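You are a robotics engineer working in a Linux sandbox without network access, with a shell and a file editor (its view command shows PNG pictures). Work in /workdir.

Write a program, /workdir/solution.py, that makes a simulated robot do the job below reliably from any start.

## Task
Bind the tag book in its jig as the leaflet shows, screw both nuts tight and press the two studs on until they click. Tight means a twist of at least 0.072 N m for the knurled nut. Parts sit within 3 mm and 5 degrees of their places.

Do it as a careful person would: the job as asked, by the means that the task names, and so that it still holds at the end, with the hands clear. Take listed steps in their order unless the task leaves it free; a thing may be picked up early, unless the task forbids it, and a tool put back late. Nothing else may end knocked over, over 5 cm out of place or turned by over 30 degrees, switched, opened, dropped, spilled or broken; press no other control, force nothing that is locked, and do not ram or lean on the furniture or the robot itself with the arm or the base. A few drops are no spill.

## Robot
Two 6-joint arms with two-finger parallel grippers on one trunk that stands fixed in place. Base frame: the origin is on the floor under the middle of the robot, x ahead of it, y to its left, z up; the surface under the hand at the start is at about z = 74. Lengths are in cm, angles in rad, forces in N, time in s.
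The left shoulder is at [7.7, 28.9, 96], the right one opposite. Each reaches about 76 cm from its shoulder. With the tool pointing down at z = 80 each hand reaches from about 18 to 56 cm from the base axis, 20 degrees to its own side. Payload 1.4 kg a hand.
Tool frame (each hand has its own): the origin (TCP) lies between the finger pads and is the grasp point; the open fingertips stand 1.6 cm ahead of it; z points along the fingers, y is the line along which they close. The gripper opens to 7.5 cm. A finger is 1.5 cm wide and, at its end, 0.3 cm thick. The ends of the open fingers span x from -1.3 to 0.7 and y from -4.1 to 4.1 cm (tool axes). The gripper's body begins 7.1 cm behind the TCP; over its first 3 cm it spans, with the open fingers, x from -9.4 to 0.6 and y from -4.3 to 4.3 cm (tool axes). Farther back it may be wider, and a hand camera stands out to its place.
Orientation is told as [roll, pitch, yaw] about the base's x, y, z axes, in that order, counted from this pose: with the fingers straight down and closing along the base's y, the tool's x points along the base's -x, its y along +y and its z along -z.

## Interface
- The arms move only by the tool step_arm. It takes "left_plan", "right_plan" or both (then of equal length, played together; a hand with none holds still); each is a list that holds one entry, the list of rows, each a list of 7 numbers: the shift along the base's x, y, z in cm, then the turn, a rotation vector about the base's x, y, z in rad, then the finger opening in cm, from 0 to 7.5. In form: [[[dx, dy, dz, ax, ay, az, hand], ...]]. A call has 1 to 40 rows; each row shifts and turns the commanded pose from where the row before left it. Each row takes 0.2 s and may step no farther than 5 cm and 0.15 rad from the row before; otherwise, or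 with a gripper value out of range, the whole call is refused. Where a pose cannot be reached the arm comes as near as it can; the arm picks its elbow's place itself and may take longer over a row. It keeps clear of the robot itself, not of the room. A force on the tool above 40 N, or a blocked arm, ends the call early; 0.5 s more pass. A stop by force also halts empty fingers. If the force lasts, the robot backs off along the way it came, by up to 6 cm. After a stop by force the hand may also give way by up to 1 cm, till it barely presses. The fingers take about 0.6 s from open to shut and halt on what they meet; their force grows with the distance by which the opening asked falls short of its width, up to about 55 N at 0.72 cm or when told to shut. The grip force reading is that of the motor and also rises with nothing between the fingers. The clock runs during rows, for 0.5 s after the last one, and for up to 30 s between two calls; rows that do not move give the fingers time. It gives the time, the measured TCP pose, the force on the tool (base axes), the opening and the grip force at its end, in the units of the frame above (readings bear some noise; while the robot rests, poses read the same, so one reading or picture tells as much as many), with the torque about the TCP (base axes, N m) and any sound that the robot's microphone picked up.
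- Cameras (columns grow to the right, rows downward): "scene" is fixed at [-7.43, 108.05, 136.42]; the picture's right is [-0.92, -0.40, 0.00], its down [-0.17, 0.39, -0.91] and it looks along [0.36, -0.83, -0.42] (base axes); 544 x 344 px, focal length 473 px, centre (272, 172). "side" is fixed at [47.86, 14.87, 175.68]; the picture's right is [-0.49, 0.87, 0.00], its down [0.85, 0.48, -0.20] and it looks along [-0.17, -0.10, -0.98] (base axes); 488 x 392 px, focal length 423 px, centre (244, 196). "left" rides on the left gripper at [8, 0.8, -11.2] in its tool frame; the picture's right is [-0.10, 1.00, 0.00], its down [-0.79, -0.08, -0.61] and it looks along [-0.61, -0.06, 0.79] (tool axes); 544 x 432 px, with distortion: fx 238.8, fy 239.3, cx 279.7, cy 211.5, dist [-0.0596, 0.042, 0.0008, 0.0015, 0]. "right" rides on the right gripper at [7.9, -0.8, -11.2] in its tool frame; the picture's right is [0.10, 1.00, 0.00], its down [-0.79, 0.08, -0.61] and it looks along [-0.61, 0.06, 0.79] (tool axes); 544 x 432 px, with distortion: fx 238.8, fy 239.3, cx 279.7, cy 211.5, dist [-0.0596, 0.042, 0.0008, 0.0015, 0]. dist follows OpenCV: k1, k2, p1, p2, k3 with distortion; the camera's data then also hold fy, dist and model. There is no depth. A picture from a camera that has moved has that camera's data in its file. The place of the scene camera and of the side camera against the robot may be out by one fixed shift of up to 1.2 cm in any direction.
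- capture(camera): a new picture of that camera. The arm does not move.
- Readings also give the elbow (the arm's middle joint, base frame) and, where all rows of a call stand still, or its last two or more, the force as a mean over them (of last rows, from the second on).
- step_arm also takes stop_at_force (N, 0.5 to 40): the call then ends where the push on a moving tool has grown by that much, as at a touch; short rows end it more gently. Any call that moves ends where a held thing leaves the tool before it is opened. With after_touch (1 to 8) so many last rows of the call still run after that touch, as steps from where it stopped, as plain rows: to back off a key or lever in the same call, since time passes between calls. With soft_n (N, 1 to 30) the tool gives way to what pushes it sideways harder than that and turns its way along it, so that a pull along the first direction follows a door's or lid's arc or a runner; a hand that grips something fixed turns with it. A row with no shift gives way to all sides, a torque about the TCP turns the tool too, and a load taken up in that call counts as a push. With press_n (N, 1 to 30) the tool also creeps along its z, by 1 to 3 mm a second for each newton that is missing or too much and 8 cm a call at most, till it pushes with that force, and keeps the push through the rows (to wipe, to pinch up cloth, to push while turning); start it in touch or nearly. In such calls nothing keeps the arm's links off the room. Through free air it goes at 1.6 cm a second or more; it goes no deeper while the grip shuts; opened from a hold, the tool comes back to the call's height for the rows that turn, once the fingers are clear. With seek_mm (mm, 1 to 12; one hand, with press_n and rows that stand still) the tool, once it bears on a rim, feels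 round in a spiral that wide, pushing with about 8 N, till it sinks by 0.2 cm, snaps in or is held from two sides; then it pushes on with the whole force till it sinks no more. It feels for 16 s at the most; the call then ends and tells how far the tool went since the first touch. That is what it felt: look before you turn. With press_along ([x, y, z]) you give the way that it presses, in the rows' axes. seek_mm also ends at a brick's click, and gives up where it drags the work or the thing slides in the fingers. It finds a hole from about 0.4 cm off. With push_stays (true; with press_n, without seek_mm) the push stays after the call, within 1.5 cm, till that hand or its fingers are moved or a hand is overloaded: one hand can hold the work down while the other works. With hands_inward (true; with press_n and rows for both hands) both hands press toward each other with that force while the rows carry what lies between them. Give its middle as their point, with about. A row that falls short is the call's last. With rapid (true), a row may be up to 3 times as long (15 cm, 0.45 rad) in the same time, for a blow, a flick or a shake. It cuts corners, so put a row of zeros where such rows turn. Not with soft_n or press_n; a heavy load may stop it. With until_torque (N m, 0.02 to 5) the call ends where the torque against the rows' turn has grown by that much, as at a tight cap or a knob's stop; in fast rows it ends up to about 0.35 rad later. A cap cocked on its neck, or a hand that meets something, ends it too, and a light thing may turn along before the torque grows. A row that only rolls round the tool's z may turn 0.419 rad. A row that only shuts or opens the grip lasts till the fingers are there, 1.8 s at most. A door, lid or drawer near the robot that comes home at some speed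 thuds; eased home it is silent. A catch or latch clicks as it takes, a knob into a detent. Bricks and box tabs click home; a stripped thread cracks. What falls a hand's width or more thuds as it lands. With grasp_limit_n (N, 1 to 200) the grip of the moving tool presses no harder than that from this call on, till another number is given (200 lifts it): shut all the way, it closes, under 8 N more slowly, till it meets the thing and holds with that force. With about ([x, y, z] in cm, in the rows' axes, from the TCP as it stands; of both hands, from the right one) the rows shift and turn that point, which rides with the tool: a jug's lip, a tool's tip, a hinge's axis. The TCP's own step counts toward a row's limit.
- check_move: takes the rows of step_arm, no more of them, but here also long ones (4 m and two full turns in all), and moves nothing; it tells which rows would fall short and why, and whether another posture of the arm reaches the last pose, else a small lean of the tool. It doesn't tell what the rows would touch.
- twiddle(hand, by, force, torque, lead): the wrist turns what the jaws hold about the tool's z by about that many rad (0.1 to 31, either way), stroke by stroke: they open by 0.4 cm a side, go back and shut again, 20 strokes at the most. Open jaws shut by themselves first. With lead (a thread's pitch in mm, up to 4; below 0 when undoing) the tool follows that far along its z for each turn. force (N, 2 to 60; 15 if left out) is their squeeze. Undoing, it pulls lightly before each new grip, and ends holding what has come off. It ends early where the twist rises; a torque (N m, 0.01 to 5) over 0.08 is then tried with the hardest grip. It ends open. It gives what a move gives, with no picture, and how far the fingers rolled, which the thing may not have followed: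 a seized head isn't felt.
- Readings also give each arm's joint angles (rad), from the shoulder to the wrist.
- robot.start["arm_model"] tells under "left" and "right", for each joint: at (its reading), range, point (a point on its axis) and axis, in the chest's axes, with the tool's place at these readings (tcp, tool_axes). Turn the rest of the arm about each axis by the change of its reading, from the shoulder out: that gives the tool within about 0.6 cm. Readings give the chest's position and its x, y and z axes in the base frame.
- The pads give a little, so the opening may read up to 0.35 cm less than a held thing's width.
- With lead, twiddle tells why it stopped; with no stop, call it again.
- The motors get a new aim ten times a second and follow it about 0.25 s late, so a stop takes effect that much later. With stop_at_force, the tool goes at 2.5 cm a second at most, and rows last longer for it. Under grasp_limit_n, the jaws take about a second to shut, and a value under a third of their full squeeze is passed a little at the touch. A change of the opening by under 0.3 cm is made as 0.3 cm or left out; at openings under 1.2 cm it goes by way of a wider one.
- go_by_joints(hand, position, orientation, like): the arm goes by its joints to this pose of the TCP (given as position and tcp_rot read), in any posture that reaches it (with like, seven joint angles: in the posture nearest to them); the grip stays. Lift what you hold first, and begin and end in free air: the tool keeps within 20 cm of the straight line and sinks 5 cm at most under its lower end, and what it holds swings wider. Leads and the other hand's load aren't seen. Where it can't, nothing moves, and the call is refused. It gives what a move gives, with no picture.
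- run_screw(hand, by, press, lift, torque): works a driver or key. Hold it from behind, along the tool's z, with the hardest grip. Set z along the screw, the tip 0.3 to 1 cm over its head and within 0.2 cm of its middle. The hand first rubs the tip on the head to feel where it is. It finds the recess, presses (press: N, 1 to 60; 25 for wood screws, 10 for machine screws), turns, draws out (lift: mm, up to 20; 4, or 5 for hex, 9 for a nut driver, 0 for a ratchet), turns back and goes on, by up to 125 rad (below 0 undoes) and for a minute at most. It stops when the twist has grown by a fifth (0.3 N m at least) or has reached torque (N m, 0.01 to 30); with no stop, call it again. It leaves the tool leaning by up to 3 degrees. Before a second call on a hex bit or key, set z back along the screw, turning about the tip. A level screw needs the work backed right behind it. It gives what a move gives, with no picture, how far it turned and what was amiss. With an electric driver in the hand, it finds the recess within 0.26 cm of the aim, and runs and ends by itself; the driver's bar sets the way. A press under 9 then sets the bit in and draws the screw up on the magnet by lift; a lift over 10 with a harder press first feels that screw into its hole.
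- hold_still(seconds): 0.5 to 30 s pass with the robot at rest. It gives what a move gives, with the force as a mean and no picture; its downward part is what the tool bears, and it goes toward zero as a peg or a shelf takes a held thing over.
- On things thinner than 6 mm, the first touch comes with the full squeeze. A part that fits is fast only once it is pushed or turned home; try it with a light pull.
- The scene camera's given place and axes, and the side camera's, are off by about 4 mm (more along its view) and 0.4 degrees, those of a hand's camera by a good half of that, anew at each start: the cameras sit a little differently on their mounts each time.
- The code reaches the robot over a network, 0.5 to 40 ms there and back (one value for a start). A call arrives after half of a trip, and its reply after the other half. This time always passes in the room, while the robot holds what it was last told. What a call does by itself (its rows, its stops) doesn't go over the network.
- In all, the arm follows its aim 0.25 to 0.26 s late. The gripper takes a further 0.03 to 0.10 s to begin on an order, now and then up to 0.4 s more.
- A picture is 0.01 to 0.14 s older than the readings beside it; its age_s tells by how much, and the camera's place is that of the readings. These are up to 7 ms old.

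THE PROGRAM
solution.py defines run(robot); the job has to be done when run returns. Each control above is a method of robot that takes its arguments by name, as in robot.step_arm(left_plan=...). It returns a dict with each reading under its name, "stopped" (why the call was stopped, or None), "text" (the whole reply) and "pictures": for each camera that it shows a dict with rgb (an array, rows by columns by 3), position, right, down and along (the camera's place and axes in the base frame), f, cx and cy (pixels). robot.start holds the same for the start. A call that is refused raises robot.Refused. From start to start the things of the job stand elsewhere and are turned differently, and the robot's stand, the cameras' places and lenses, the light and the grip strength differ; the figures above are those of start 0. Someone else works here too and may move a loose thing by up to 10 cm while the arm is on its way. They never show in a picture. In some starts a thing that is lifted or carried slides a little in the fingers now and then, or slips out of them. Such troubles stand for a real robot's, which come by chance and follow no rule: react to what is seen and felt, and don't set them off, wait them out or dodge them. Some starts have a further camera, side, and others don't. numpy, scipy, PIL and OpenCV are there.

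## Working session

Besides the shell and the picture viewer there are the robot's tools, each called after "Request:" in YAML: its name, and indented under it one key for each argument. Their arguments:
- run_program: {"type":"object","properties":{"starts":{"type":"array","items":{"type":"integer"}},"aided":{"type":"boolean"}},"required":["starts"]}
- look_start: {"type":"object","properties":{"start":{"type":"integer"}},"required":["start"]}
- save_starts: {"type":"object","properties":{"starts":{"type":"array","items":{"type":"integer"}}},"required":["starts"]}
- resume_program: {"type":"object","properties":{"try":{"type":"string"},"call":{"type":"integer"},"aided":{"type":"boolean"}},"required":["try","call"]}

Start 0 reads:
clock: 0.0
left_position: [31.66, 9.59, 96.85]
left_tcp_rot: [-0.011, 0.005, -0.012]
left_ft_force: [0.0, 1.2, 0.7]
left_ft_torque: [0.0, 0.0, 0.01]
left_opening: 7.49
left_grasp_force: 0.2
left_joint angles: [0.593, 0.353, 0.0, 1.454, 1.333, 1.56, 0.579]
left_elbow: [15.19, 23.79, 120.81]
right_position: [28.79, -16.84, 100.23]
right_tcp_rot: [0.007, 0.004, 0.009]
right_ft_force: [0.1, 0.6, 0.0]
right_ft_torque: [-0.02, -0.01, -0.01]
right_opening: 7.49
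right_grasp_force: 0.0
right_joint angles: [0.449, 0.117, 0.0, 1.614, 1.41, 1.562, 0.44]
right_elbow: [10.59, -27.79, 122.2]
chest position: [-0.01, 0.01, 96.01]
chest axes: [[1.0, 0.0, 0.0], [0.0, 1.0, 0.0], [0.0, 0.0, 1.0]]
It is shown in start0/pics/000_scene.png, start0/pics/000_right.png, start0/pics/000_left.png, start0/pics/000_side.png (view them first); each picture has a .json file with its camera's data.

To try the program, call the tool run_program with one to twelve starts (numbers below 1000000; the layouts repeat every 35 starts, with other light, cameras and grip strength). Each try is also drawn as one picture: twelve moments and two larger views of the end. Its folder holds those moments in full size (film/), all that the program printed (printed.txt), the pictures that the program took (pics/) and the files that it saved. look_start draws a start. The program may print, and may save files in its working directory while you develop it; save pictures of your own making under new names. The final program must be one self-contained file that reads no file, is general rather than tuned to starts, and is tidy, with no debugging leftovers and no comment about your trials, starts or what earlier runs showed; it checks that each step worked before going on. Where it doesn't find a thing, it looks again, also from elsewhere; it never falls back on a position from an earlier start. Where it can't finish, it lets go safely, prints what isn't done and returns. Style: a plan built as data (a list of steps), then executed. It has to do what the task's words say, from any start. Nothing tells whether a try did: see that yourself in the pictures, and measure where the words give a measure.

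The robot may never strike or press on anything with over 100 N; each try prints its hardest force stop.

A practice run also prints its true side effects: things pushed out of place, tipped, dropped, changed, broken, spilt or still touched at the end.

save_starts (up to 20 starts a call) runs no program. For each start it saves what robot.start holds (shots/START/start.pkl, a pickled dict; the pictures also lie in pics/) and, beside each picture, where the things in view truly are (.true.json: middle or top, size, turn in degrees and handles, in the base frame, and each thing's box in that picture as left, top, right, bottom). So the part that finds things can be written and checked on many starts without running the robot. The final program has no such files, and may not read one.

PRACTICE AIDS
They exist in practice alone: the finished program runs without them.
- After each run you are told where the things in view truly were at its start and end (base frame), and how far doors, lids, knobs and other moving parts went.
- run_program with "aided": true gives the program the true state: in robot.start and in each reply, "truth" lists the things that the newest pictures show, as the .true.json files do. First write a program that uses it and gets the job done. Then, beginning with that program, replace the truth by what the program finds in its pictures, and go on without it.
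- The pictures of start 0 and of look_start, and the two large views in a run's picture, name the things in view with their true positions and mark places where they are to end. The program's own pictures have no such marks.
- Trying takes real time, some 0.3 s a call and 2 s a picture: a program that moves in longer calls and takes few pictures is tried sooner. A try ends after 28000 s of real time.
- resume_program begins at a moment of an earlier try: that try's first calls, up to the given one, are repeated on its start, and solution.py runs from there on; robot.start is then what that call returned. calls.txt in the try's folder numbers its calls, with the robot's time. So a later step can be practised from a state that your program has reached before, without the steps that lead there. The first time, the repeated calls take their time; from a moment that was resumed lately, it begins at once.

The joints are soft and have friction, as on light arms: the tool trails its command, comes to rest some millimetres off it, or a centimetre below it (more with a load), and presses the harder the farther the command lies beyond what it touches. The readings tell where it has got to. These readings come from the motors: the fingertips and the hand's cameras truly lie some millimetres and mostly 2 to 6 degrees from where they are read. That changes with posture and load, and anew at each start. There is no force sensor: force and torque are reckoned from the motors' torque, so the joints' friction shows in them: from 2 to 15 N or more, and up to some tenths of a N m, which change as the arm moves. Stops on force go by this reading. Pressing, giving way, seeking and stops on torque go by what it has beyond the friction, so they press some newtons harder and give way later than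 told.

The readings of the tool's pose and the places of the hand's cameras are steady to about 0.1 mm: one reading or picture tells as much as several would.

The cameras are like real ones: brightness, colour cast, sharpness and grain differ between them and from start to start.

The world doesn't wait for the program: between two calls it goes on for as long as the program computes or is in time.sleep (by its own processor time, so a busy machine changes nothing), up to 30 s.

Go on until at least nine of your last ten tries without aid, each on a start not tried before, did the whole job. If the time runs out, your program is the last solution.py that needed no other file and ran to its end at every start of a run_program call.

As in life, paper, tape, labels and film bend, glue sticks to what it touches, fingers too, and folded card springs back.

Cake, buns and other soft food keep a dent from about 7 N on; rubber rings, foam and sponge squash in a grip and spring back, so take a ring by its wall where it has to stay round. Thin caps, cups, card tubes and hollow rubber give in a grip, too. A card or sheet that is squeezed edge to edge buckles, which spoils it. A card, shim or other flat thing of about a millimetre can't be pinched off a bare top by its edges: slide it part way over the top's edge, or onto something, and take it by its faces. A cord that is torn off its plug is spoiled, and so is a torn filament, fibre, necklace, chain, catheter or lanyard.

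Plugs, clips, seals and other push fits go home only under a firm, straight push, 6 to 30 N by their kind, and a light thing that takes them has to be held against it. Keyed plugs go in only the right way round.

```bash
cd /workdir; ls -laR . | head -60; nproc; free -g; python3 -V
```

```text
.:
total 16
drwxr-xr-x  4 agent agent 4096 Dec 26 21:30 .
drwxr-xr-x 22 root  root  4096 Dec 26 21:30 ..
drwxr-xr-x  2 agent agent 4096 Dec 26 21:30 pics
drwxr-xr-x  3 agent agent 4096 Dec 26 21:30 start0

./pics:
total 8
drwxr-xr-x 2 agent agent 4096 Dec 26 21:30 .
drwxr-xr-x 4 agent agent 4096 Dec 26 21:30 ..

./start0:
total 12
drwxr-xr-x 3 agent agent 4096 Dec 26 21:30 .
drwxr-xr-x 4 agent agent 4096 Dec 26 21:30 ..
drwxr-xr-x 2 agent agent 4096 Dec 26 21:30 pics

./start0/pics:
total 1252
drwxr-xr-x 2 agent agent   4096 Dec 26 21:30 .
drwxr-xr-x 3 agent agent   4096 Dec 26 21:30 ..
-rw-r--r-- 1 agent agent    274 Jan  1  1970 000_left.json
-rw-r--r-- 1 agent agent 326809 Jan  1  1970 000_left.png
-rw-r--r-- 1 agent agent    273 Jan  1  1970 000_right.json
-rw-r--r-- 1 agent agent 319068 Jan  1  1970 000_right.png
-rw-r--r-- 1 agent agent    198 Jan  1  1970 000_scene.json
-rw-r--r-- 1 agent agent 279976 Jan  1  1970 000_scene.png
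-rw-r--r-- 1 agent agent    196 Jan  1  1970 000_side.json
-rw-r--r-- 1 agent agent 327582 Jan  1  1970 000_side.png
2
               total        used        free      shared  buff/cache   available
Mem:               3           0           3           0           0           3
Swap:              0           0           0
Python 3.13.15
```

View /workdir/start0/pics/000_scene.png

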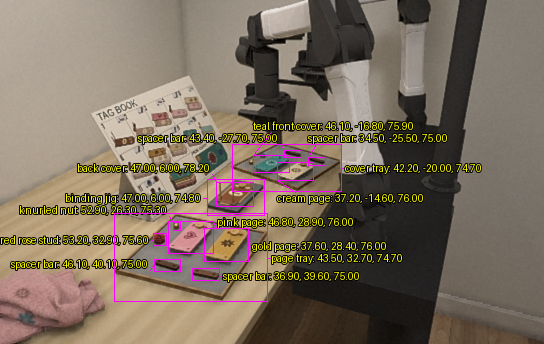

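View /workdir/start0/pics/000_right.png

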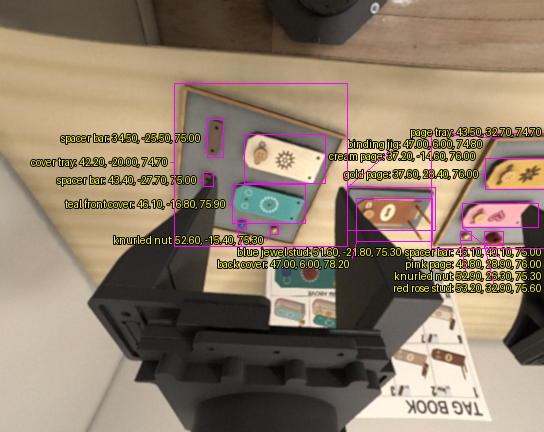

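View /workdir/start0/pics/000_left.png

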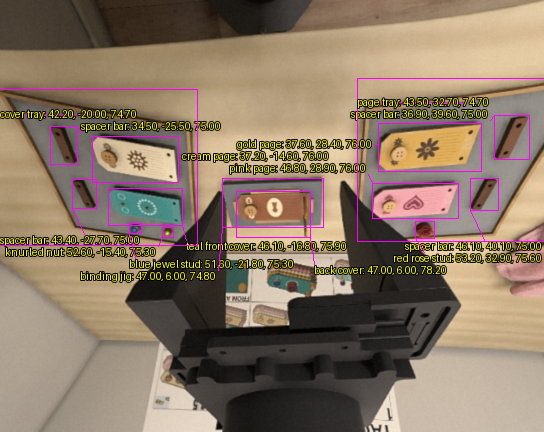

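View /workdir/start0/pics/000_side.png

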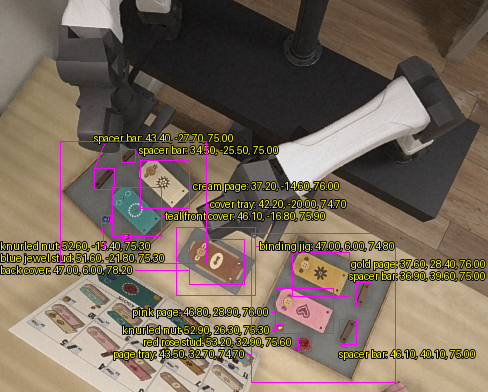

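Request:
save_starts:
  starts: [0,1,2,3,4,5,6,7,8,9,10,11,12,13,14,15,16,17,18,19]

```text
shots/0: start.pkl, pics/000_scene.true.json, pics/000_right.true.json, pics/000_left.true.json, pics/000_side.true.json
shots/1: start.pkl, pics/000_scene.true.json, pics/000_right.true.json, pics/000_left.true.json, pics/000_side.true.json
shots/2: start.pkl, pics/000_scene.true.json, pics/000_right.true.json, pics/000_left.true.json, pics/000_side.true.json
shots/3: start.pkl, pics/000_scene.true.json, pics/000_right.true.json, pics/000_left.true.json, pics/000_side.true.json
shots/4: start.pkl, pics/000_scene.true.json, pics/000_right.true.json, pics/000_left.true.json, pics/000_side.true.json
shots/5: start.pkl, pics/000_scene.true.json, pics/000_right.true.json, pics/000_left.true.json, pics/000_side.true.json
shots/6: start.pkl, pics/000_scene.true.json, pics/000_right.true.json, pics/000_left.true.json, pics/000_side.true.json
shots/7: start.pkl, pics/000_scene.true.json, pics/000_right.true.json, pics/000_left.true.json, pics/000_side.true.json
shots/8: start.pkl, pics/000_scene.true.json, pics/000_right.true.json, pics/000_left.true.json, pics/000_side.true.json
shots/9: start.pkl, pics/000_scene.true.json, pics/000_right.true.json, pics/000_left.true.json, pics/000_side.true.json
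shots/10: start.pkl, pics/000_scene.true.json, pics/000_right.true.json, pics/000_left.true.json, pics/000_side.true.json
shots/11: start.pkl, pics/000_scene.true.json, pics/000_right.true.json, pics/000_left.true.json, pics/000_side.true.json
shots/12: start.pkl, pics/000_scene.true.json, pics/000_right.true.json, pics/000_left.true.json, pics/000_side.true.json
shots/13: start.pkl, pics/000_scene.true.json, pics/000_right.true.json, pics/000_left.true.json, pics/000_side.true.json
shots/14: start.pkl, pics/000_scene.true.json, pics/000_right.true.json, pics/000_left.true.json, pics/000_side.true.json
shots/15: start.pkl, pics/000_scene.true.json, pics/000_right.true.json, pics/000_left.true.json, pics/000_side.true.json
shots/16: start.pkl, pics/000_scene.true.json, pics/000_right.true.json, pics/000_left.true.json, pics/000_side.true.json
shots/17: start.pkl, pics/000_scene.true.json, pics/000_right.true.json, pics/000_left.true.json, pics/000_side.true.json
shots/18: start.pkl, pics/000_scene.true.json, pics/000_right.true.json, pics/000_left.true.json, pics/000_side.true.json
shots/19: start.pkl, pics/000_scene.true.json, pics/000_right.true.json, pics/000_left.true.json, pics/000_side.true.json
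```

```bash
cd /workdir; cat start0/pics/*.json; ls -R shots | head -40; pip list 2>/dev/null
```

```text
{"position": [23.74, 10.54, 108.08], "right": [0.1088, 0.994, -0.0091], "down": [0.7894, -0.0808, 0.6085], "along": [0.6042, -0.0734, -0.7934], "f": 238.8, "cx": 279.7, "cy": 211.5, "fy": 239.3, "dist": [-0.0596, 0.042, 0.0008, 0.0015, 0], "model": "radial", "age_s": 0.052}{"position": [20.89, -17.83, 111.42], "right": [-0.1075, 0.9941, 0.0087], "down": [0.7881, 0.0799, 0.6103], "along": [0.606, 0.0724, -0.7922], "f": 238.8, "cx": 279.7, "cy": 211.5, "fy": 239.3, "dist": [-0.0596, 0.042, 0.0008, 0.0015, 0], "model": "radial", "age_s": 0.048}{"position": [-7.43, 108.05, 136.42], "right": [-0.9176, -0.3975, 0.0], "down": [-0.1681, 0.3882, -0.9061], "along": [0.3601, -0.8315, -0.4231], "f": 472.6, "cx": 272.0, "cy": 172.0, "age_s": 0.087}{"position": [47.86, 14.87, 175.68], "right": [-0.4935, 0.8697, 0.0], "down": [0.8526, 0.4838, -0.1973], "along": [-0.1716, -0.0974, -0.9803], "f": 422.8, "cx": 244.0, "cy": 196.0, "age_s": 0.039}shots:
0
1
10
11
12
13
14
15
16
17
18
19
2
3
4
5
6
7
8
9

shots/0:
pics
start.pkl

shots/0/pics:
000_left.json
000_left.png
000_left.true.json
000_right.json
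000_right.png
000_right.true.json
000_scene.json
000_scene.png
000_scene.true.json
000_side.json
000_side.png
000_side.true.json
```

```bash
cd /workdir; cat shots/0/pics/000_left.true.json; echo; python3 -c "
import pickle,numpy as np
d=pickle.load(open('shots/0/start.pkl','rb'))
for k,v in d.items():
    if k=='pictures':
        for c,p in v.items(): print(c,{a:(b.shape if hasattr(b,'shape') else b) for a,b in p.items()})
    else: print(k,repr(v))
import cv2,scipy;print(cv2.__version__,scipy.__version__,np.__version__)
"; python3 -c "import matplotlib" ; python3 -c "import torch"; python3 -c "import sklearn"; which gcc g++ cc
```

```text
{"time_s": 0.0, "things": [{"name": "spacer bar", "centre": [46.1, 40.1, 75.0], "size": [1.4, 5.6, 0.8], "yaw": -91.0, "tilt": 0, "foot_top_z": [74.6, 75.4], "box": [470, 178, 498, 210]}, {"name": "pink page", "centre": [46.8, 28.9, 76.0], "size": [12.4, 5.6, 1.1], "yaw": -87.0, "tilt": 0, "foot_top_z": [75.5, 76.5], "box": [372, 183, 458, 218]}, {"name": "spacer bar", "centre": [34.5, -25.5, 75.0], "size": [1.4, 5.6, 0.8], "yaw": -105.0, "tilt": 0, "foot_top_z": [74.6, 75.4], "box": [50, 126, 77, 164]}, {"name": "cream page", "centre": [37.2, -14.6, 76.0], "size": [12.4, 5.6, 1.1], "yaw": -104.0, "tilt": 0, "foot_top_z": [75.5, 76.5], "box": [92, 136, 178, 182]}, {"name": "spacer bar", "centre": [36.9, 39.6, 75.0], "size": [1.4, 5.6, 0.8], "yaw": -85.0, "tilt": 0, "foot_top_z": [74.6, 75.4], "box": [494, 115, 529, 159]}, {"name": "gold page", "centre": [37.6, 28.4, 76.0], "size": [12.4, 5.6, 1.1], "yaw": -87.0, "tilt": 0, "foot_top_z": [75.5, 76.5], "box": [378, 123, 481, 171]}, {"name": "spacer bar", "centre": [43.4, -27.7, 75.0], "size": [1.4, 5.6, 0.8], "yaw": -99.0, "tilt": 0, "foot_top_z": [74.6, 75.4], "box": [72, 179, 96, 208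]}, {"name": "teal front cover", "centre": [46.1, -16.8, 75.9], "size": [12.4, 5.6, 0.9], "yaw": -104.0, "tilt": 0, "foot_top_z": [75.5, 76.4], "box": [108, 188, 182, 225]}, {"name": "knurled nut", "centre": [52.9, 26.3, 75.3], "size": [1.5, 1.5, 1.5], "yaw": -87.0, "tilt": 0, "foot_top_z": [74.6, 76.1]}, {"name": "knurled nut", "centre": [52.6, -15.4, 75.3], "size": [1.5, 1.5, 1.5], "yaw": -104.0, "tilt": 0, "foot_top_z": [74.6, 76.1], "box": [162, 227, 173, 237]}, {"name": "red rose stud", "centre": [53.2, 32.9, 75.6], "size": [2.9, 2.9, 2.1], "yaw": -87.0, "tilt": 0, "foot_top_z": [74.6, 76.6], "box": [415, 221, 434, 238]}, {"name": "blue jewel stud", "centre": [51.6, -21.8, 75.3], "size": [1.8, 1.8, 1.4], "yaw": -104.0, "tilt": 0, "foot_top_z": [74.6, 76.0], "box": [129, 223, 141, 233]}, {"name": "back cover", "centre": [47.0, 6.0, 78.2], "size": [12.4, 5.6, 5.7], "yaw": -90.0, "tilt": 0, "foot_top_z": [75.4, 81.1], "box": [236, 191, 310, 237]}, {"name": "binding jig", "centre": [47.0, 6.0, 74.8], "size": [16.4, 9.2, 1.7], "yaw": -90.0, "tilt": 0, "foot_top_z": [74.0, 75.7], "box": [222, 178, 323, 227]}, {"name": "cover tray", "centre": [42.2, -20.0, 74.7], "size": [25.0, 25.0, 1.5], "yaw": -104.0, "tilt": 0, "foot_top_z": [74.0, 75.5], "box": [-3, 89, 197, 245]}, {"name": "page tray", "centre": [43.5, 32.7, 74.7], "size": [25.0, 25.0, 1.5], "yaw": -87.0, "tilt": 0, "foot_top_z": [74.0, 75.5], "box": [357, 78, 570, 241]}]}
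stopped None
text 'clock: 0.0\nleft_position: [31.66, 9.59, 96.85]\nleft_tcp_rot: [-0.011, 0.005, -0.012]\nleft_ft_force: [0.0, 1.2, 0.7]\nleft_ft_torque: [0.0, 0.0, 0.01]\nleft_opening: 7.49\nleft_grasp_force: 0.2\nleft_joint angles: [0.593, 0.353, 0.0, 1.454, 1.333, 1.56, 0.579]\nleft_elbow: [15.19, 23.79, 120.81]\nright_position: [28.79, -16.84, 100.23]\nright_tcp_rot: [0.007, 0.004, 0.009]\nright_ft_force: [0.1, 0.6, 0.0]\nright_ft_torque: [-0.02, -0.01, -0.01]\nright_opening: 7.49\nright_grasp_force: 0.0\nright_joint angles: [0.449, 0.117, 0.0, 1.614, 1.41, 1.562, 0.44]\nright_elbow: [10.59, -27.79, 122.2]\nchest position: [-0.01, 0.01, 96.01]\nchest axes: [[1.0, 0.0, 0.0], [0.0, 1.0, 0.0], [0.0, 0.0, 1.0]]'
clock 0.0
left_position [31.66, 9.59, 96.85]
left_tcp_rot [-0.011, 0.005, -0.012]
left_ft_force [0.0, 1.2, 0.7]
left_ft_torque [0.0, 0.0, 0.01]
left_opening 7.49
left_grasp_force 0.2
left_joint angles [0.593, 0.353, 0.0, 1.454, 1.333, 1.56, 0.579]
left_elbow [15.19, 23.79, 120.81]
right_position [28.79, -16.84, 100.23]
right_tcp_rot [0.007, 0.004, 0.009]
right_ft_force [0.1, 0.6, 0.0]
right_ft_torque [-0.02, -0.01, -0.01]
right_opening 7.49
right_grasp_force 0.0
right_joint angles [0.449, 0.117, 0.0, 1.614, 1.41, 1.562, 0.44]
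right_elbow [10.59, -27.79, 122.2]
chest position [-0.01, 0.01, 96.01]
chest axes [[1.0, 0.0, 0.0], [0.0, 1.0, 0.0], [0.0, 0.0, 1.0]]
scene {'position': (3,), 'right': (3,), 'down': (3,), 'along': (3,), 'f': 472.6, 'cx': 272.0, 'cy': 172.0, 'age_s': 0.087, 'rgb': (344, 544, 3)}
right {'position': (3,), 'right': (3,), 'down': (3,), 'along': (3,), 'f': 238.8, 'cx': 279.7, 'cy': 211.5, 'fy': 239.3, 'dist': (5,), 'model': 'radial', 'age_s': 0.048, 'rgb': (432, 544, 3)}
left {'position': (3,), 'right': (3,), 'down': (3,), 'along': (3,), 'f': 238.8, 'cx': 279.7, 'cy': 211.5, 'fy': 239.3, 'dist': (5,), 'model': 'radial', 'age_s': 0.052, 'rgb': (432, 544, 3)}
side {'position': (3,), 'right': (3,), 'down': (3,), 'along': (3,), 'f': 422.8, 'cx': 244.0, 'cy': 196.0, 'age_s': 0.039, 'rgb': (392, 488, 3)}
arm_model {'left': {'at': [0.59254, 0.35325, 0.0, 1.45386, 1.33378, 1.55963, 0.57997], 'range': [[-2.58309, 3.01942], [-1.53589, 2.05949], [0.0, 0.0], [0.03491, 3.05433], [-1.53589, 1.53589], [0.03491, 3.10669], [-2.05949, 2.05949]], 'point': [[6.0, 30.0, -4.09], [7.66, 28.88, 0.0], [7.66, 28.88, 0.0], [15.24, 23.78, 24.77], [36.16, 9.69, 24.87], [39.44, 7.48, 17.47], [36.14, 9.66, 13.94]], 'axis': [[0.0, 0.0, -1.0], [0.5585, 0.8295, 0.0], [0.0, 0.0, 0.0], [0.5585, 0.8295, 0.0], [0.5585, 0.8295, 0.0], [0.8295, -0.5585, 0.0007], [0.0057, 0.0097, 0.9999]], 'slides': [False, False, False, False, False, False, False], 'tcp': [31.67, 9.58, 0.86], 'tool_axes': [[-0.9999, 0.0126, 0.0056], [0.0126, 0.9999, -0.0097], [-0.0057, -0.0097, -0.9999]]}, 'right': {'at': [0.44768, 0.11676, 0.0, 1.61408, 1.41058, 1.56224, 0.43895], 'range': [[-2.58309, 3.01942], [-1.53589, 2.05949], [0.0, 0.0], [0.03491, 3.05433], [-1.53589, 1.53589], [0.03491, 3.10669], [-2.05949, 2.05949]], 'point': [[6.0, -30.0, -4.09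], [7.8, -29.13, 0.0], [7.8, -29.13, 0.0], [10.57, -27.8, 26.22], [33.24, -16.92, 28.24], [36.8, -15.21, 20.84], [33.23, -16.89, 17.31]], 'axis': [[0.0, 0.0, 1.0], [-0.4329, 0.9014, 0.0], [0.0, 0.0, 0.0], [-0.4329, 0.9014, 0.0], [-0.4329, 0.9014, 0.0], [-0.9015, -0.4329, -0.0001], [-0.0037, 0.0077, -1.0]], 'slides': [False, False, False, False, False, False, False], 'tcp': [28.78, -16.83, 4.22], 'tool_axes': [[-1.0, -0.0087, 0.0036], [-0.0087, 0.9999, 0.0078], [-0.0037, 0.0077, -1.0]]}}
4.12.0 1.16.1 2.3.5Traceback (most recent call last):
  File "<string>", line 1, in <module>
    import matplotlib
ModuleNotFoundError: No module named 'matplotlib'
Traceback (most recent call last):
  File "<string>", line 1, in <module>
    import torch
ModuleNotFoundError: No module named 'torch'
Traceback (most recent call last):
  File "<string>", line 1, in <module>
    import sklearn
ModuleNotFoundError: No module named 'sklearn'
which: no gcc in (/usr/local/sbin:/usr/local/bin:/usr/sbin:/usr/bin:/sbin:/bin)
which: no g++ in (/usr/local/sbin:/usr/local/bin:/usr/sbin:/usr/bin:/sbin:/bin)
which: no cc in (/usr/local/sbin:/usr/local/bin:/usr/sbin:/usr/bin:/sbin:/bin)
```

Request:
save_starts:
  starts: [20,21,22,23,24,25,26,27,28,29,30,31,32,33,34]

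```text
shots/20: start.pkl, pics/000_scene.true.json, pics/000_right.true.json, pics/000_left.true.json, pics/000_side.true.json
shots/21: start.pkl, pics/000_scene.true.json, pics/000_right.true.json, pics/000_left.true.json, pics/000_side.true.json
shots/22: start.pkl, pics/000_scene.true.json, pics/000_right.true.json, pics/000_left.true.json, pics/000_side.true.json
shots/23: start.pkl, pics/000_scene.true.json, pics/000_right.true.json, pics/000_left.true.json, pics/000_side.true.json
shots/24: start.pkl, pics/000_scene.true.json, pics/000_right.true.json, pics/000_left.true.json, pics/000_side.true.json
shots/25: start.pkl, pics/000_scene.true.json, pics/000_right.true.json, pics/000_left.true.json, pics/000_side.true.json
shots/26: start.pkl, pics/000_scene.true.json, pics/000_right.true.json, pics/000_left.true.json, pics/000_side.true.json
shots/27: start.pkl, pics/000_scene.true.json, pics/000_right.true.json, pics/000_left.true.json, pics/000_side.true.json
shots/28: start.pkl, pics/000_scene.true.json, pics/000_right.true.json, pics/000_left.true.json, pics/000_side.true.json
shots/29: start.pkl, pics/000_scene.true.json, pics/000_right.true.json, pics/000_left.true.json, pics/000_side.true.json
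shots/30: start.pkl, pics/000_scene.true.json, pics/000_right.true.json, pics/000_left.true.json, pics/000_side.true.json
shots/31: start.pkl, pics/000_scene.true.json, pics/000_right.true.json, pics/000_left.true.json, pics/000_side.true.json
shots/32: start.pkl, pics/000_scene.true.json, pics/000_right.true.json, pics/000_left.true.json, pics/000_side.true.json
shots/33: start.pkl, pics/000_scene.true.json, pics/000_right.true.json, pics/000_left.true.json, pics/000_side.true.json
shots/34: start.pkl, pics/000_scene.true.json, pics/000_right.true.json, pics/000_left.true.json, pics/000_side.true.json
```

```bash
cd /workdir; mkdir -p tools v; cat > tools/ls.py <<'E'
import pickle,json,glob,numpy as np
for s in range(35):
    d=pickle.load(open(f'shots/{s}/start.pkl','rb'))
    T={}
    for f in glob.glob(f'shots/{s}/pics/*.true.json'):
        for t in json.load(open(f))['things']:
            T[(t['name'],tuple(t['centre']))]=t
    print('==',s,[k for k in ('scene','side','left','right') if k in d],d['left_position'],d['right_position'],d['chest position'], np.round(d['scene']['position']))
    print('   ','; '.join(f"{k[0]} {k[1]} {T[k]['yaw']:.0f}" for k in sorted(T)))
E
python3 tools/ls.py
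```

```text
Traceback (most recent call last):
  File "/workdir/tools/ls.py", line 8, in <module>
    print('==',s,[k for k in ('scene','side','left','right') if k in d],d['left_position'],d['right_position'],d['chest position'], np.round(d['scene']['position']))
                                                                                                                                             ~^^^^^^^^^
KeyError: 'scene'
```

```bash
cd /workdir; python3 -c "
import cv2,pickle
d=pickle.load(open('shots/0/start.pkl','rb'))
im=d['scene']['rgb'][60:320,70:350,::-1]
cv2.imwrite('v/a.png',cv2.resize(im,None,fx=4,fy=4,interpolation=cv2.INTER_CUBIC))
im=d['left']['rgb'][60:330,:,::-1]
cv2.imwrite('v/b.png',cv2.resize(im,None,fx=3,fy=3,interpolation=cv2.INTER_CUBIC))
"
```

```text
Traceback (most recent call last):
  File "<string>", line 4, in <module>
    im=d['scene']['rgb'][60:320,70:350,::-1]
       ~^^^^^^^^^
KeyError: 'scene'
```

View /workdir/v/a.png

```text
The path /workdir/v/a.png does not exist. Please provide a valid path.
```

View /workdir/v/b.png

```text
The path /workdir/v/b.png does not exist. Please provide a valid path.
```

```bash
cd /workdir; sed -i "s/if k in d\]/if k in d['pictures']]/; s/d\['scene'\]/d['pictures']['scene']/" tools/ls.py; python3 tools/ls.py;  python3 -c "
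import cv2,pickle
d=pickle.load(open('shots/0/start.pkl','rb'))['pictures']
im=d['scene']['rgb'][60:320,70:350,::-1]
cv2.imwrite('v/a.png',cv2.resize(im,None,fx=4,fy=4,interpolation=cv2.INTER_CUBIC))
im=d['left']['rgb'][60:330,:,::-1]
cv2.imwrite('v/b.png',cv2.resize(im,None,fx=3,fy=3,interpolation=cv2.INTER_CUBIC))
"
```

```text
== 0 ['scene', 'side', 'left', 'right'] [31.66, 9.59, 96.85] [28.79, -16.84, 100.23] [-0.01, 0.01, 96.01] [ -7. 108. 136.]
    back cover (47.0, 6.0, 78.2) -90; binding jig (47.0, 6.0, 74.8) -90; blue jewel stud (51.6, -21.8, 75.3) -104; cover tray (42.2, -20.0, 74.7) -104; cream page (37.2, -14.6, 76.0) -104; gold page (37.6, 28.4, 76.0) -87; knurled nut (52.6, -15.4, 75.3) -104; knurled nut (52.9, 26.3, 75.3) -87; page tray (43.5, 32.7, 74.7) -87; pink page (46.8, 28.9, 76.0) -87; red rose stud (53.2, 32.9, 75.6) -87; spacer bar (34.5, -25.5, 75.0) -105; spacer bar (36.9, 39.6, 75.0) -85; spacer bar (43.4, -27.7, 75.0) -99; spacer bar (46.1, 40.1, 75.0) -91; teal front cover (46.1, -16.8, 75.9) -104
== 1 ['scene', 'side', 'left', 'right'] [29.2, 41.18, 96.52] [22.08, -50.41, 99.53] [-0.01, -0.0, 95.99] [ 78.  75. 131.]Traceback (most recent call last):
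  File "/workdir/tools/ls.py", line 9, in <module>
    print('   ','; '.join(f"{k[0]} {k[1]} {T[k]['yaw']:.0f}" for k in sorted(T)))
                ~~~~~~~~~^^^^^^^^^^^^^^^^^^^^^^^^^^^^^^^^^^^^^^^^^^^^^^^^^^^^^^^
  File "/workdir/tools/ls.py", line 9, in <genexpr>
    print('   ','; '.join(f"{k[0]} {k[1]} {T[k]['yaw']:.0f}" for k in sorted(T)))
                                           ~~~~^^^^^^^
KeyError: 'yaw'
```

View /workdir/v/a.png

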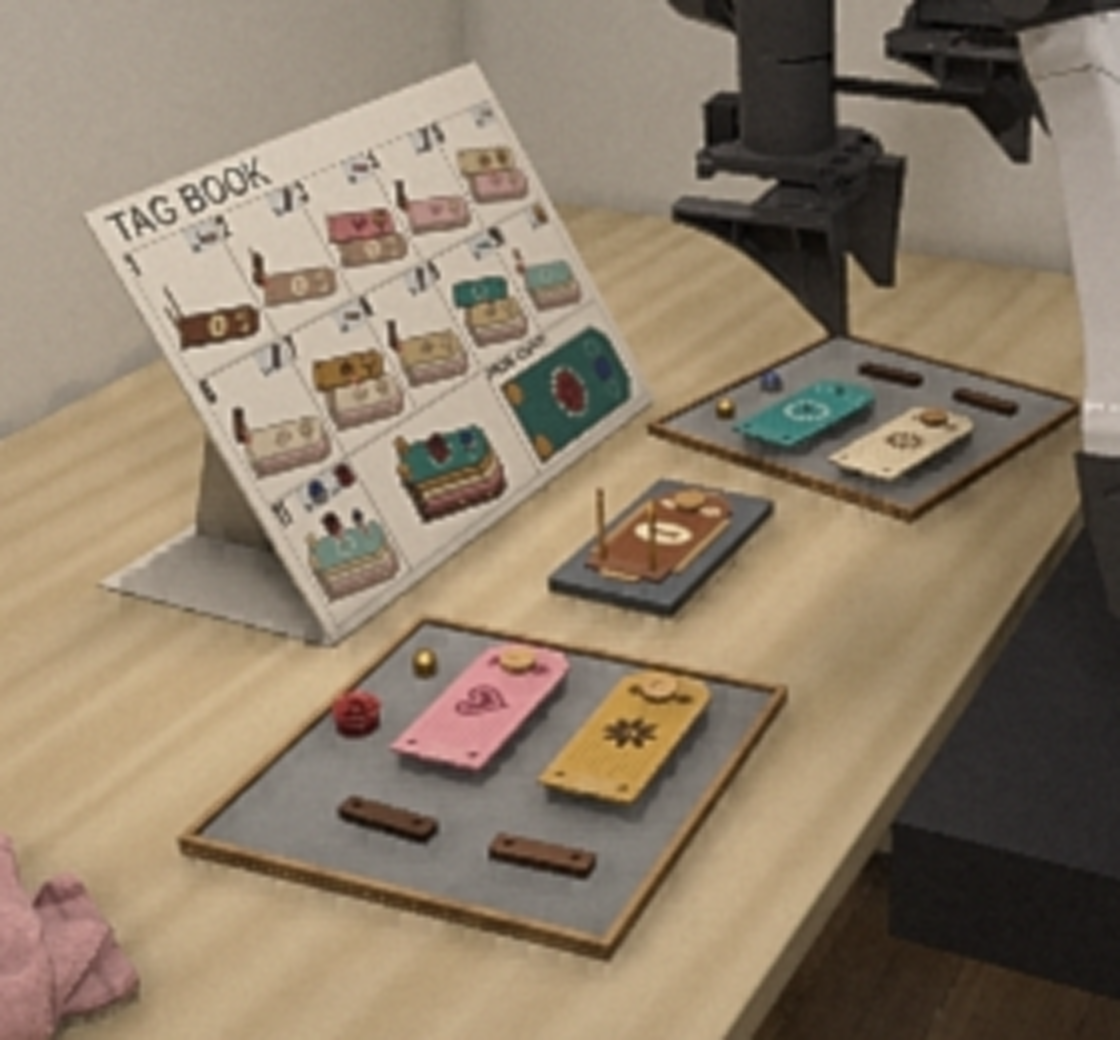

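View /workdir/v/b.png

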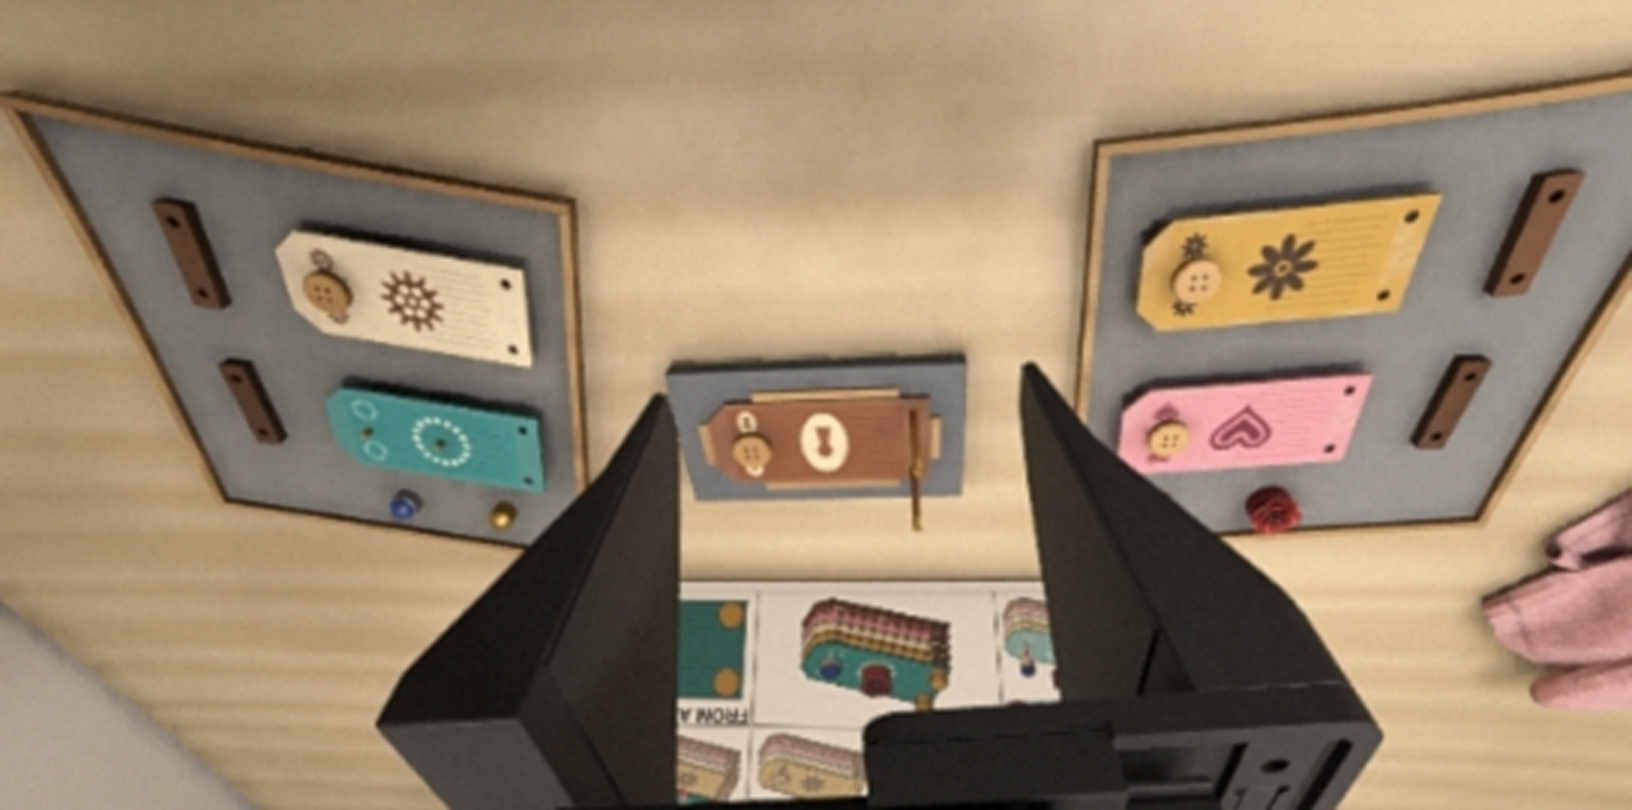

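```bash
cd /workdir; cat > tools/ls.py <<'E'
import pickle,json,glob,numpy as np
for s in range(35):
    d=pickle.load(open(f'shots/{s}/start.pkl','rb'))
    T={}
    for f in glob.glob(f'shots/{s}/pics/*.true.json'):
        for t in json.load(open(f))['things']:
            T[(t['name'],tuple(t.get('centre',t.get('top',()))))]=t
    print('==',s,'side' in d['pictures'],np.round(d['left_position']),np.round(d['right_position']),np.round(d['chest position']), np.round(d['pictures']['scene']['position']))
    print('   ','; '.join(f"{k[0]} {k[1][0]:.0f},{k[1][1]:.0f}{(',%.1f'%k[1][2]) if 'jig' in k[0] else ''} {T[k].get('yaw',0):.0f}" for k in sorted(T) if k[0] not in ('spacer bar','knurled nut','back cover') and 'stud' not in k[0]))
E
python3 tools/ls.py
```

```text
== 0 True [32. 10. 97.] [ 29. -17. 100.] [-0.  0. 96.] [ -7. 108. 136.]
    binding jig 47,6,74.8 -90; cover tray 42,-20 -104; cream page 37,-15 -104; gold page 38,28 -87; page tray 44,33 -87; pink page 47,29 -87; teal front cover 46,-17 -104
== 1 True [29. 41. 97.] [ 22. -50. 100.] [-0. -0. 96.] [ 78.  75. 131.]
    cover tray 49,-30 -102; cream page 44,-24 -102; gold page 42,20 -95; page tray 48,24 -95; pink page 51,20 -95; pink t-shirt 66,51 0; teal front cover 53,-26 -102
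== 2 True [31. 10. 97.] [ 30. -14.  97.] [ 0. -0. 96.] [  0.  66. 120.]
    binding jig 57,1,74.8 -90; cover tray 52,-26 -96; cream page 47,-21 -96; gold page 47,25 -86; page tray 53,30 -86; pink page 56,26 -86; teal front cover 56,-22 -96
== 3 True [30. 41. 97.] [ 32. -23.  97.] [-0. -0. 96.] [ 81. 117. 120.]
    binding jig 57,-4,74.8 -90; cover tray 53,-32 -90; cream page 47,-28 -90; gold page 48,20 -84; page tray 54,25 -84; pink page 57,21 -84; teal front cover 56,-28 -90
== 4 True [ 28.  44. 100.] [ 33. -22.  99.] [-0.  0. 96.] [102.  68. 124.]
    binding jig 57,1,74.8 -90; cover tray 53,-25 -94; cream page 47,-20 -94; gold page 47,25 -89; page tray 53,29 -89; pink page 56,25 -89; teal front cover 56,-21 -94
== 5 True [28. 43. 97.] [ 32. -22.  99.] [ 0. -0. 96.] [-59.  65. 127.]
    binding jig 47,1,74.8 -90; cover tray 45,-26 -99; cream page 39,-21 -99; gold page 39,25 -82; page tray 45,30 -82; pink page 48,26 -82; teal front cover 48,-22 -99
== 6 True [27. 45. 97.] [ 25. -48. 102.] [-0. -0. 96.] [ 95.  73. 122.]
    cream page 44,-18 -92; gold page 42,27 -84; page tray 48,32 -84; pink page 52,28 -84; teal front cover 53,-18 -92
== 7 True [30. 41. 97.] [ 30. -26.  99.] [ 0. -0. 96.] [ 80.  79. 112.]
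    binding jig 52,-4,74.8 -90; cover tray 47,-30 -94; cream page 41,-26 -94; gold page 44,17 -88; page tray 50,22 -88; pink page 53,18 -88; teal front cover 50,-27 -94
== 8 True [27.  3. 97.] [ 32. -22.  97.] [-0.  0. 96.] [ 82.  63. 109.]
    binding jig 47,-4,74.8 -90; cover tray 44,-30 -95; cream page 38,-25 -95; gold page 37,17 -97; page tray 44,21 -97; pink page 46,16 -97; teal front cover 47,-26 -95
== 9 True [29. 41. 96.] [ 22. -51.  97.] [ 0.  0. 96.] [ 76.  79. 126.]
    cover tray 53,-32 -92; cream page 47,-27 -92; gold page 47,15 -87; page tray 53,20 -87; pink page 56,16 -87; teal front cover 56,-28 -92
== 10 True [32.  9. 97.] [ 28. -17.  99.] [-0.  0. 96.] [ 27.  86. 117.]
    binding jig 47,6,74.8 -90; cover tray 45,-20 -90; cream page 39,-16 -90; gold page 39,27 -85; page tray 45,32 -85; pink page 48,28 -85; teal front cover 48,-16 -90
== 11 True [ 26.   6. 101.] [ 33. -22.  97.] [-0. -0. 96.] [ 18.  82. 123.]
    binding jig 42,1,74.8 -90; cover tray 38,-28 -100; cream page 33,-23 -100; gold page 32,26 -90; page tray 38,30 -90; pink page 41,26 -90; teal front cover 42,-24 -100
== 12 True [32.  9. 97.] [ 35. -19.  97.] [ 0. -0. 96.] [  3.  72. 112.]
    binding jig 52,1,74.8 -90; cover tray 48,-24 -100; cream page 43,-19 -100; gold page 44,22 -85; page tray 50,27 -85; pink page 53,23 -85; teal front cover 52,-20 -100
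== 13 True [29. 42. 97.] [ 29. -17. 102.] [ 0. -0. 96.] [ 84.  73. 109.]
    binding jig 42,1,74.8 -90; cover tray 39,-26 -97; cream page 33,-21 -97; gold page 34,23 -85; page tray 39,28 -85; pink page 43,24 -85; teal front cover 42,-22 -97
== 14 True [29. 43. 96.] [ 36. -22.  97.] [-0. -0. 96.] [ 93.  73. 116.]
    binding jig 52,1,74.8 -90; cover tray 48,-26 -97; cream page 42,-22 -97; gold page 44,21 -85; page tray 49,26 -85; pink page 53,22 -85; teal front cover 51,-23 -97
== 15 True [28. 45. 97.] [ 34. -19.  97.] [ 0. -0. 96.] [ 85.  79. 118.]
    binding jig 52,6,74.8 -90; cover tray 48,-23 -88; cream page 41,-19 -88; gold page 43,28 -79; page tray 48,33 -79; pink page 52,30 -79; teal front cover 51,-19 -88
== 16 True [27. -0. 97.] [ 33. -27.  97.] [-0. -0. 96.] [  8.  67. 112.]
    binding jig 47,-9,74.8 -90; cover tray 44,-34 -100; cream page 39,-29 -100; gold page 36,13 -87; page tray 42,18 -87; pink page 45,14 -87; teal front cover 48,-30 -100
== 17 True [29. 42. 96.] [ 22. -50.  97.] [-0. -0. 96.] [ 87.  79. 121.]
    cover tray 53,-30 -88; cream page 47,-26 -88; gold page 46,18 -85; page tray 52,22 -85; pink page 56,18 -85; teal front cover 56,-26 -88
== 18 True [30. 39. 97.] [ 29. -31. 103.] [ 0.  0. 96.] [ 44.  85. 110.]
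    cover tray 49,-38 -89; cream page 43,-34 -89; gold page 43,16 -87; page tray 49,20 -87; pink page 53,16 -87; pink t-shirt 66,46 0; teal front cover 52,-34 -89
== 19 True [37. 21. 97.] [ 27. -45. 102.] [-0.  0. 96.] [  5.  81. 117.]
    binding jig 52,11,74.8 -90; cover tray 50,-14 -93; cream page 44,-10 -93; gold page 43,32 -79; page tray 49,37 -79; pink page 52,33 -79; teal front cover 53,-10 -93
== 20 True [ 30.  41. 101.] [ 31. -25. 101.] [-0. -0. 96.] [ 10.  81. 115.]
    binding jig 57,-4,74.8 -90; cover tray 53,-32 -90; cream page 47,-28 -90; gold page 47,20 -90; page tray 53,24 -90; pink page 56,20 -90; teal front cover 56,-28 -90
== 21 True [27. 44. 96.] [ 31. -13. 101.] [-0. -0. 96.] [ 81.  75. 115.]
    binding jig 42,6,74.8 -90; cover tray 38,-22 -107; cream page 33,-16 -107; gold page 34,28 -81; page tray 40,33 -81; pink page 44,29 -81; teal front cover 42,-19 -107
== 22 True [32. 10. 97.] [ 26. -47.  96.] [ 0.  0. 96.] [ 83.  66. 121.]
    binding jig 42,6,74.8 -90; cream page 32,-16 -85; gold page 32,27 -80; page tray 37,32 -80; pink page 41,28 -80; tag book leaflet 65,10 -87; teal front cover 41,-15 -85
== 23 True [ 31.  13. 100.] [ 27. -45. 102.] [-0. -0. 96.] [ 20.  92. 113.]
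    binding jig 47,11,74.8 -90; cover tray 45,-15 -89; cream page 38,-11 -89; gold page 38,34 -87; page tray 44,38 -87; pink page 48,34 -87; teal front cover 48,-11 -89
== 24 True [32.  9. 97.] [ 34. -19.  97.] [ 0.  0. 96.] [  8.  84. 109.]
    binding jig 47,6,74.8 -90; cover tray 42,-21 -104; cream page 37,-15 -104; gold page 40,28 -85; page tray 46,32 -85; pink page 49,29 -85; teal front cover 46,-18 -104
== 25 True [27. 45. 96.] [ 25. -47.  96.] [-0.  0. 96.] [-61.  61. 131.]
    cover tray 48,-22 -92; cream page 42,-18 -92; gold page 43,30 -87; page tray 49,34 -87; pink page 52,30 -87; teal front cover 52,-18 -92
== 26 True [31. 13. 97.] [ 25. -48.  96.] [-0. -0. 96.] [  5.  80. 111.]
    binding jig 47,6,74.8 -90; cover tray 43,-23 -89; cream page 36,-19 -89; gold page 39,29 -89; page tray 45,33 -89; pink page 48,29 -89; teal front cover 46,-19 -89
== 27 True [30. 39. 97.] [ 33. -36.  97.] [ 0.  0. 96.] [ -5.  70. 108.]
    binding jig 52,-9,74.8 -90; cover tray 49,-36 -93; cream page 43,-32 -93; gold page 43,12 -78; page tray 48,18 -78; pink page 52,14 -78; teal front cover 52,-32 -93
== 28 True [ 27.  44. 101.] [ 25. -48. 102.] [-0.  0. 96.] [ 69.  81. 123.]
    cover tray 43,-23 -95; cream page 37,-18 -95; gold page 38,31 -90; page tray 45,35 -90; pink page 48,31 -90; teal front cover 46,-19 -95
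== 29 True [30. 41. 97.] [ 34. -28.  97.] [ 0.  0. 96.] [ 12.  82. 106.]
    binding jig 57,-4,74.8 -90; cover tray 53,-33 -97; cream page 48,-28 -97; gold page 48,16 -83; page tray 54,20 -83; pink page 57,17 -83; teal front cover 57,-29 -97
== 30 True [27.  6. 97.] [ 32. -23.  97.] [-0. -0. 96.] [ 18.  73. 124.]
    binding jig 47,1,74.8 -90; cover tray 44,-28 -104; cream page 38,-22 -104; gold page 38,21 -89; page tray 44,25 -89; pink page 47,21 -89; teal front cover 48,-24 -104
== 31 True [28. 43. 99.] [ 32. -22. 100.] [-0.  0. 96.] [ 94.  74. 108.]
    binding jig 52,1,74.8 -90; cover tray 49,-26 -97; cream page 43,-21 -97; gold page 43,22 -74; page tray 48,28 -74; pink page 52,25 -74; teal front cover 52,-22 -97
== 32 True [27.  2. 97.] [ 30. -26.  97.] [ 0.  0. 96.] [ 87.  57. 113.]
    binding jig 42,-4,74.8 -90; cover tray 40,-31 -93; cream page 34,-26 -93; gold page 34,16 -88; page tray 40,21 -88; pink page 43,17 -88; teal front cover 43,-27 -93
== 33 True [29. 42. 96.] [ 33. -29.  97.] [ 0. -0. 96.] [ -9. 154. 119.]
    binding jig 52,-4,74.8 -90; cover tray 48,-28 -99; cream page 42,-24 -99; gold page 44,20 -83; page tray 50,25 -83; pink page 53,21 -83; teal front cover 51,-25 -99
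== 34 True [30. 14. 97.] [ 26. -46.  97.] [-0.  0. 96.] [ -4.  75. 114.]
    binding jig 47,6,74.8 -90; cover tray 43,-17 -91; cream page 36,-13 -91; gold page 37,27 -94; page tray 43,31 -94; pink page 46,26 -94; teal front cover 46,-13 -91
```

```bash
cd /workdir; python3 -c "
import cv2,pickle,numpy as np
for n,rng in enumerate([range(0,12),range(12,24),range(24,35)]):
    ims=[]
    for s in rng:
        d=pickle.load(open(f'shots/{s}/start.pkl','rb'))['pictures']
        im=cv2.resize(d['scene']['rgb'][:,:,::-1].copy(),(544,344)); cv2.putText(im,str(s)+' '+str(d['scene']['rgb'].shape),(5,25),0,0.7,(0,0,255),2); ims.append(im)
    while len(ims)<12: ims.append(ims[0]*0)
    cv2.imwrite(f'v/m{n}.png',np.vstack([np.hstack(ims[i:i+3]) for i in range(0,12,3)]))
"
```

```text
(no output)
```

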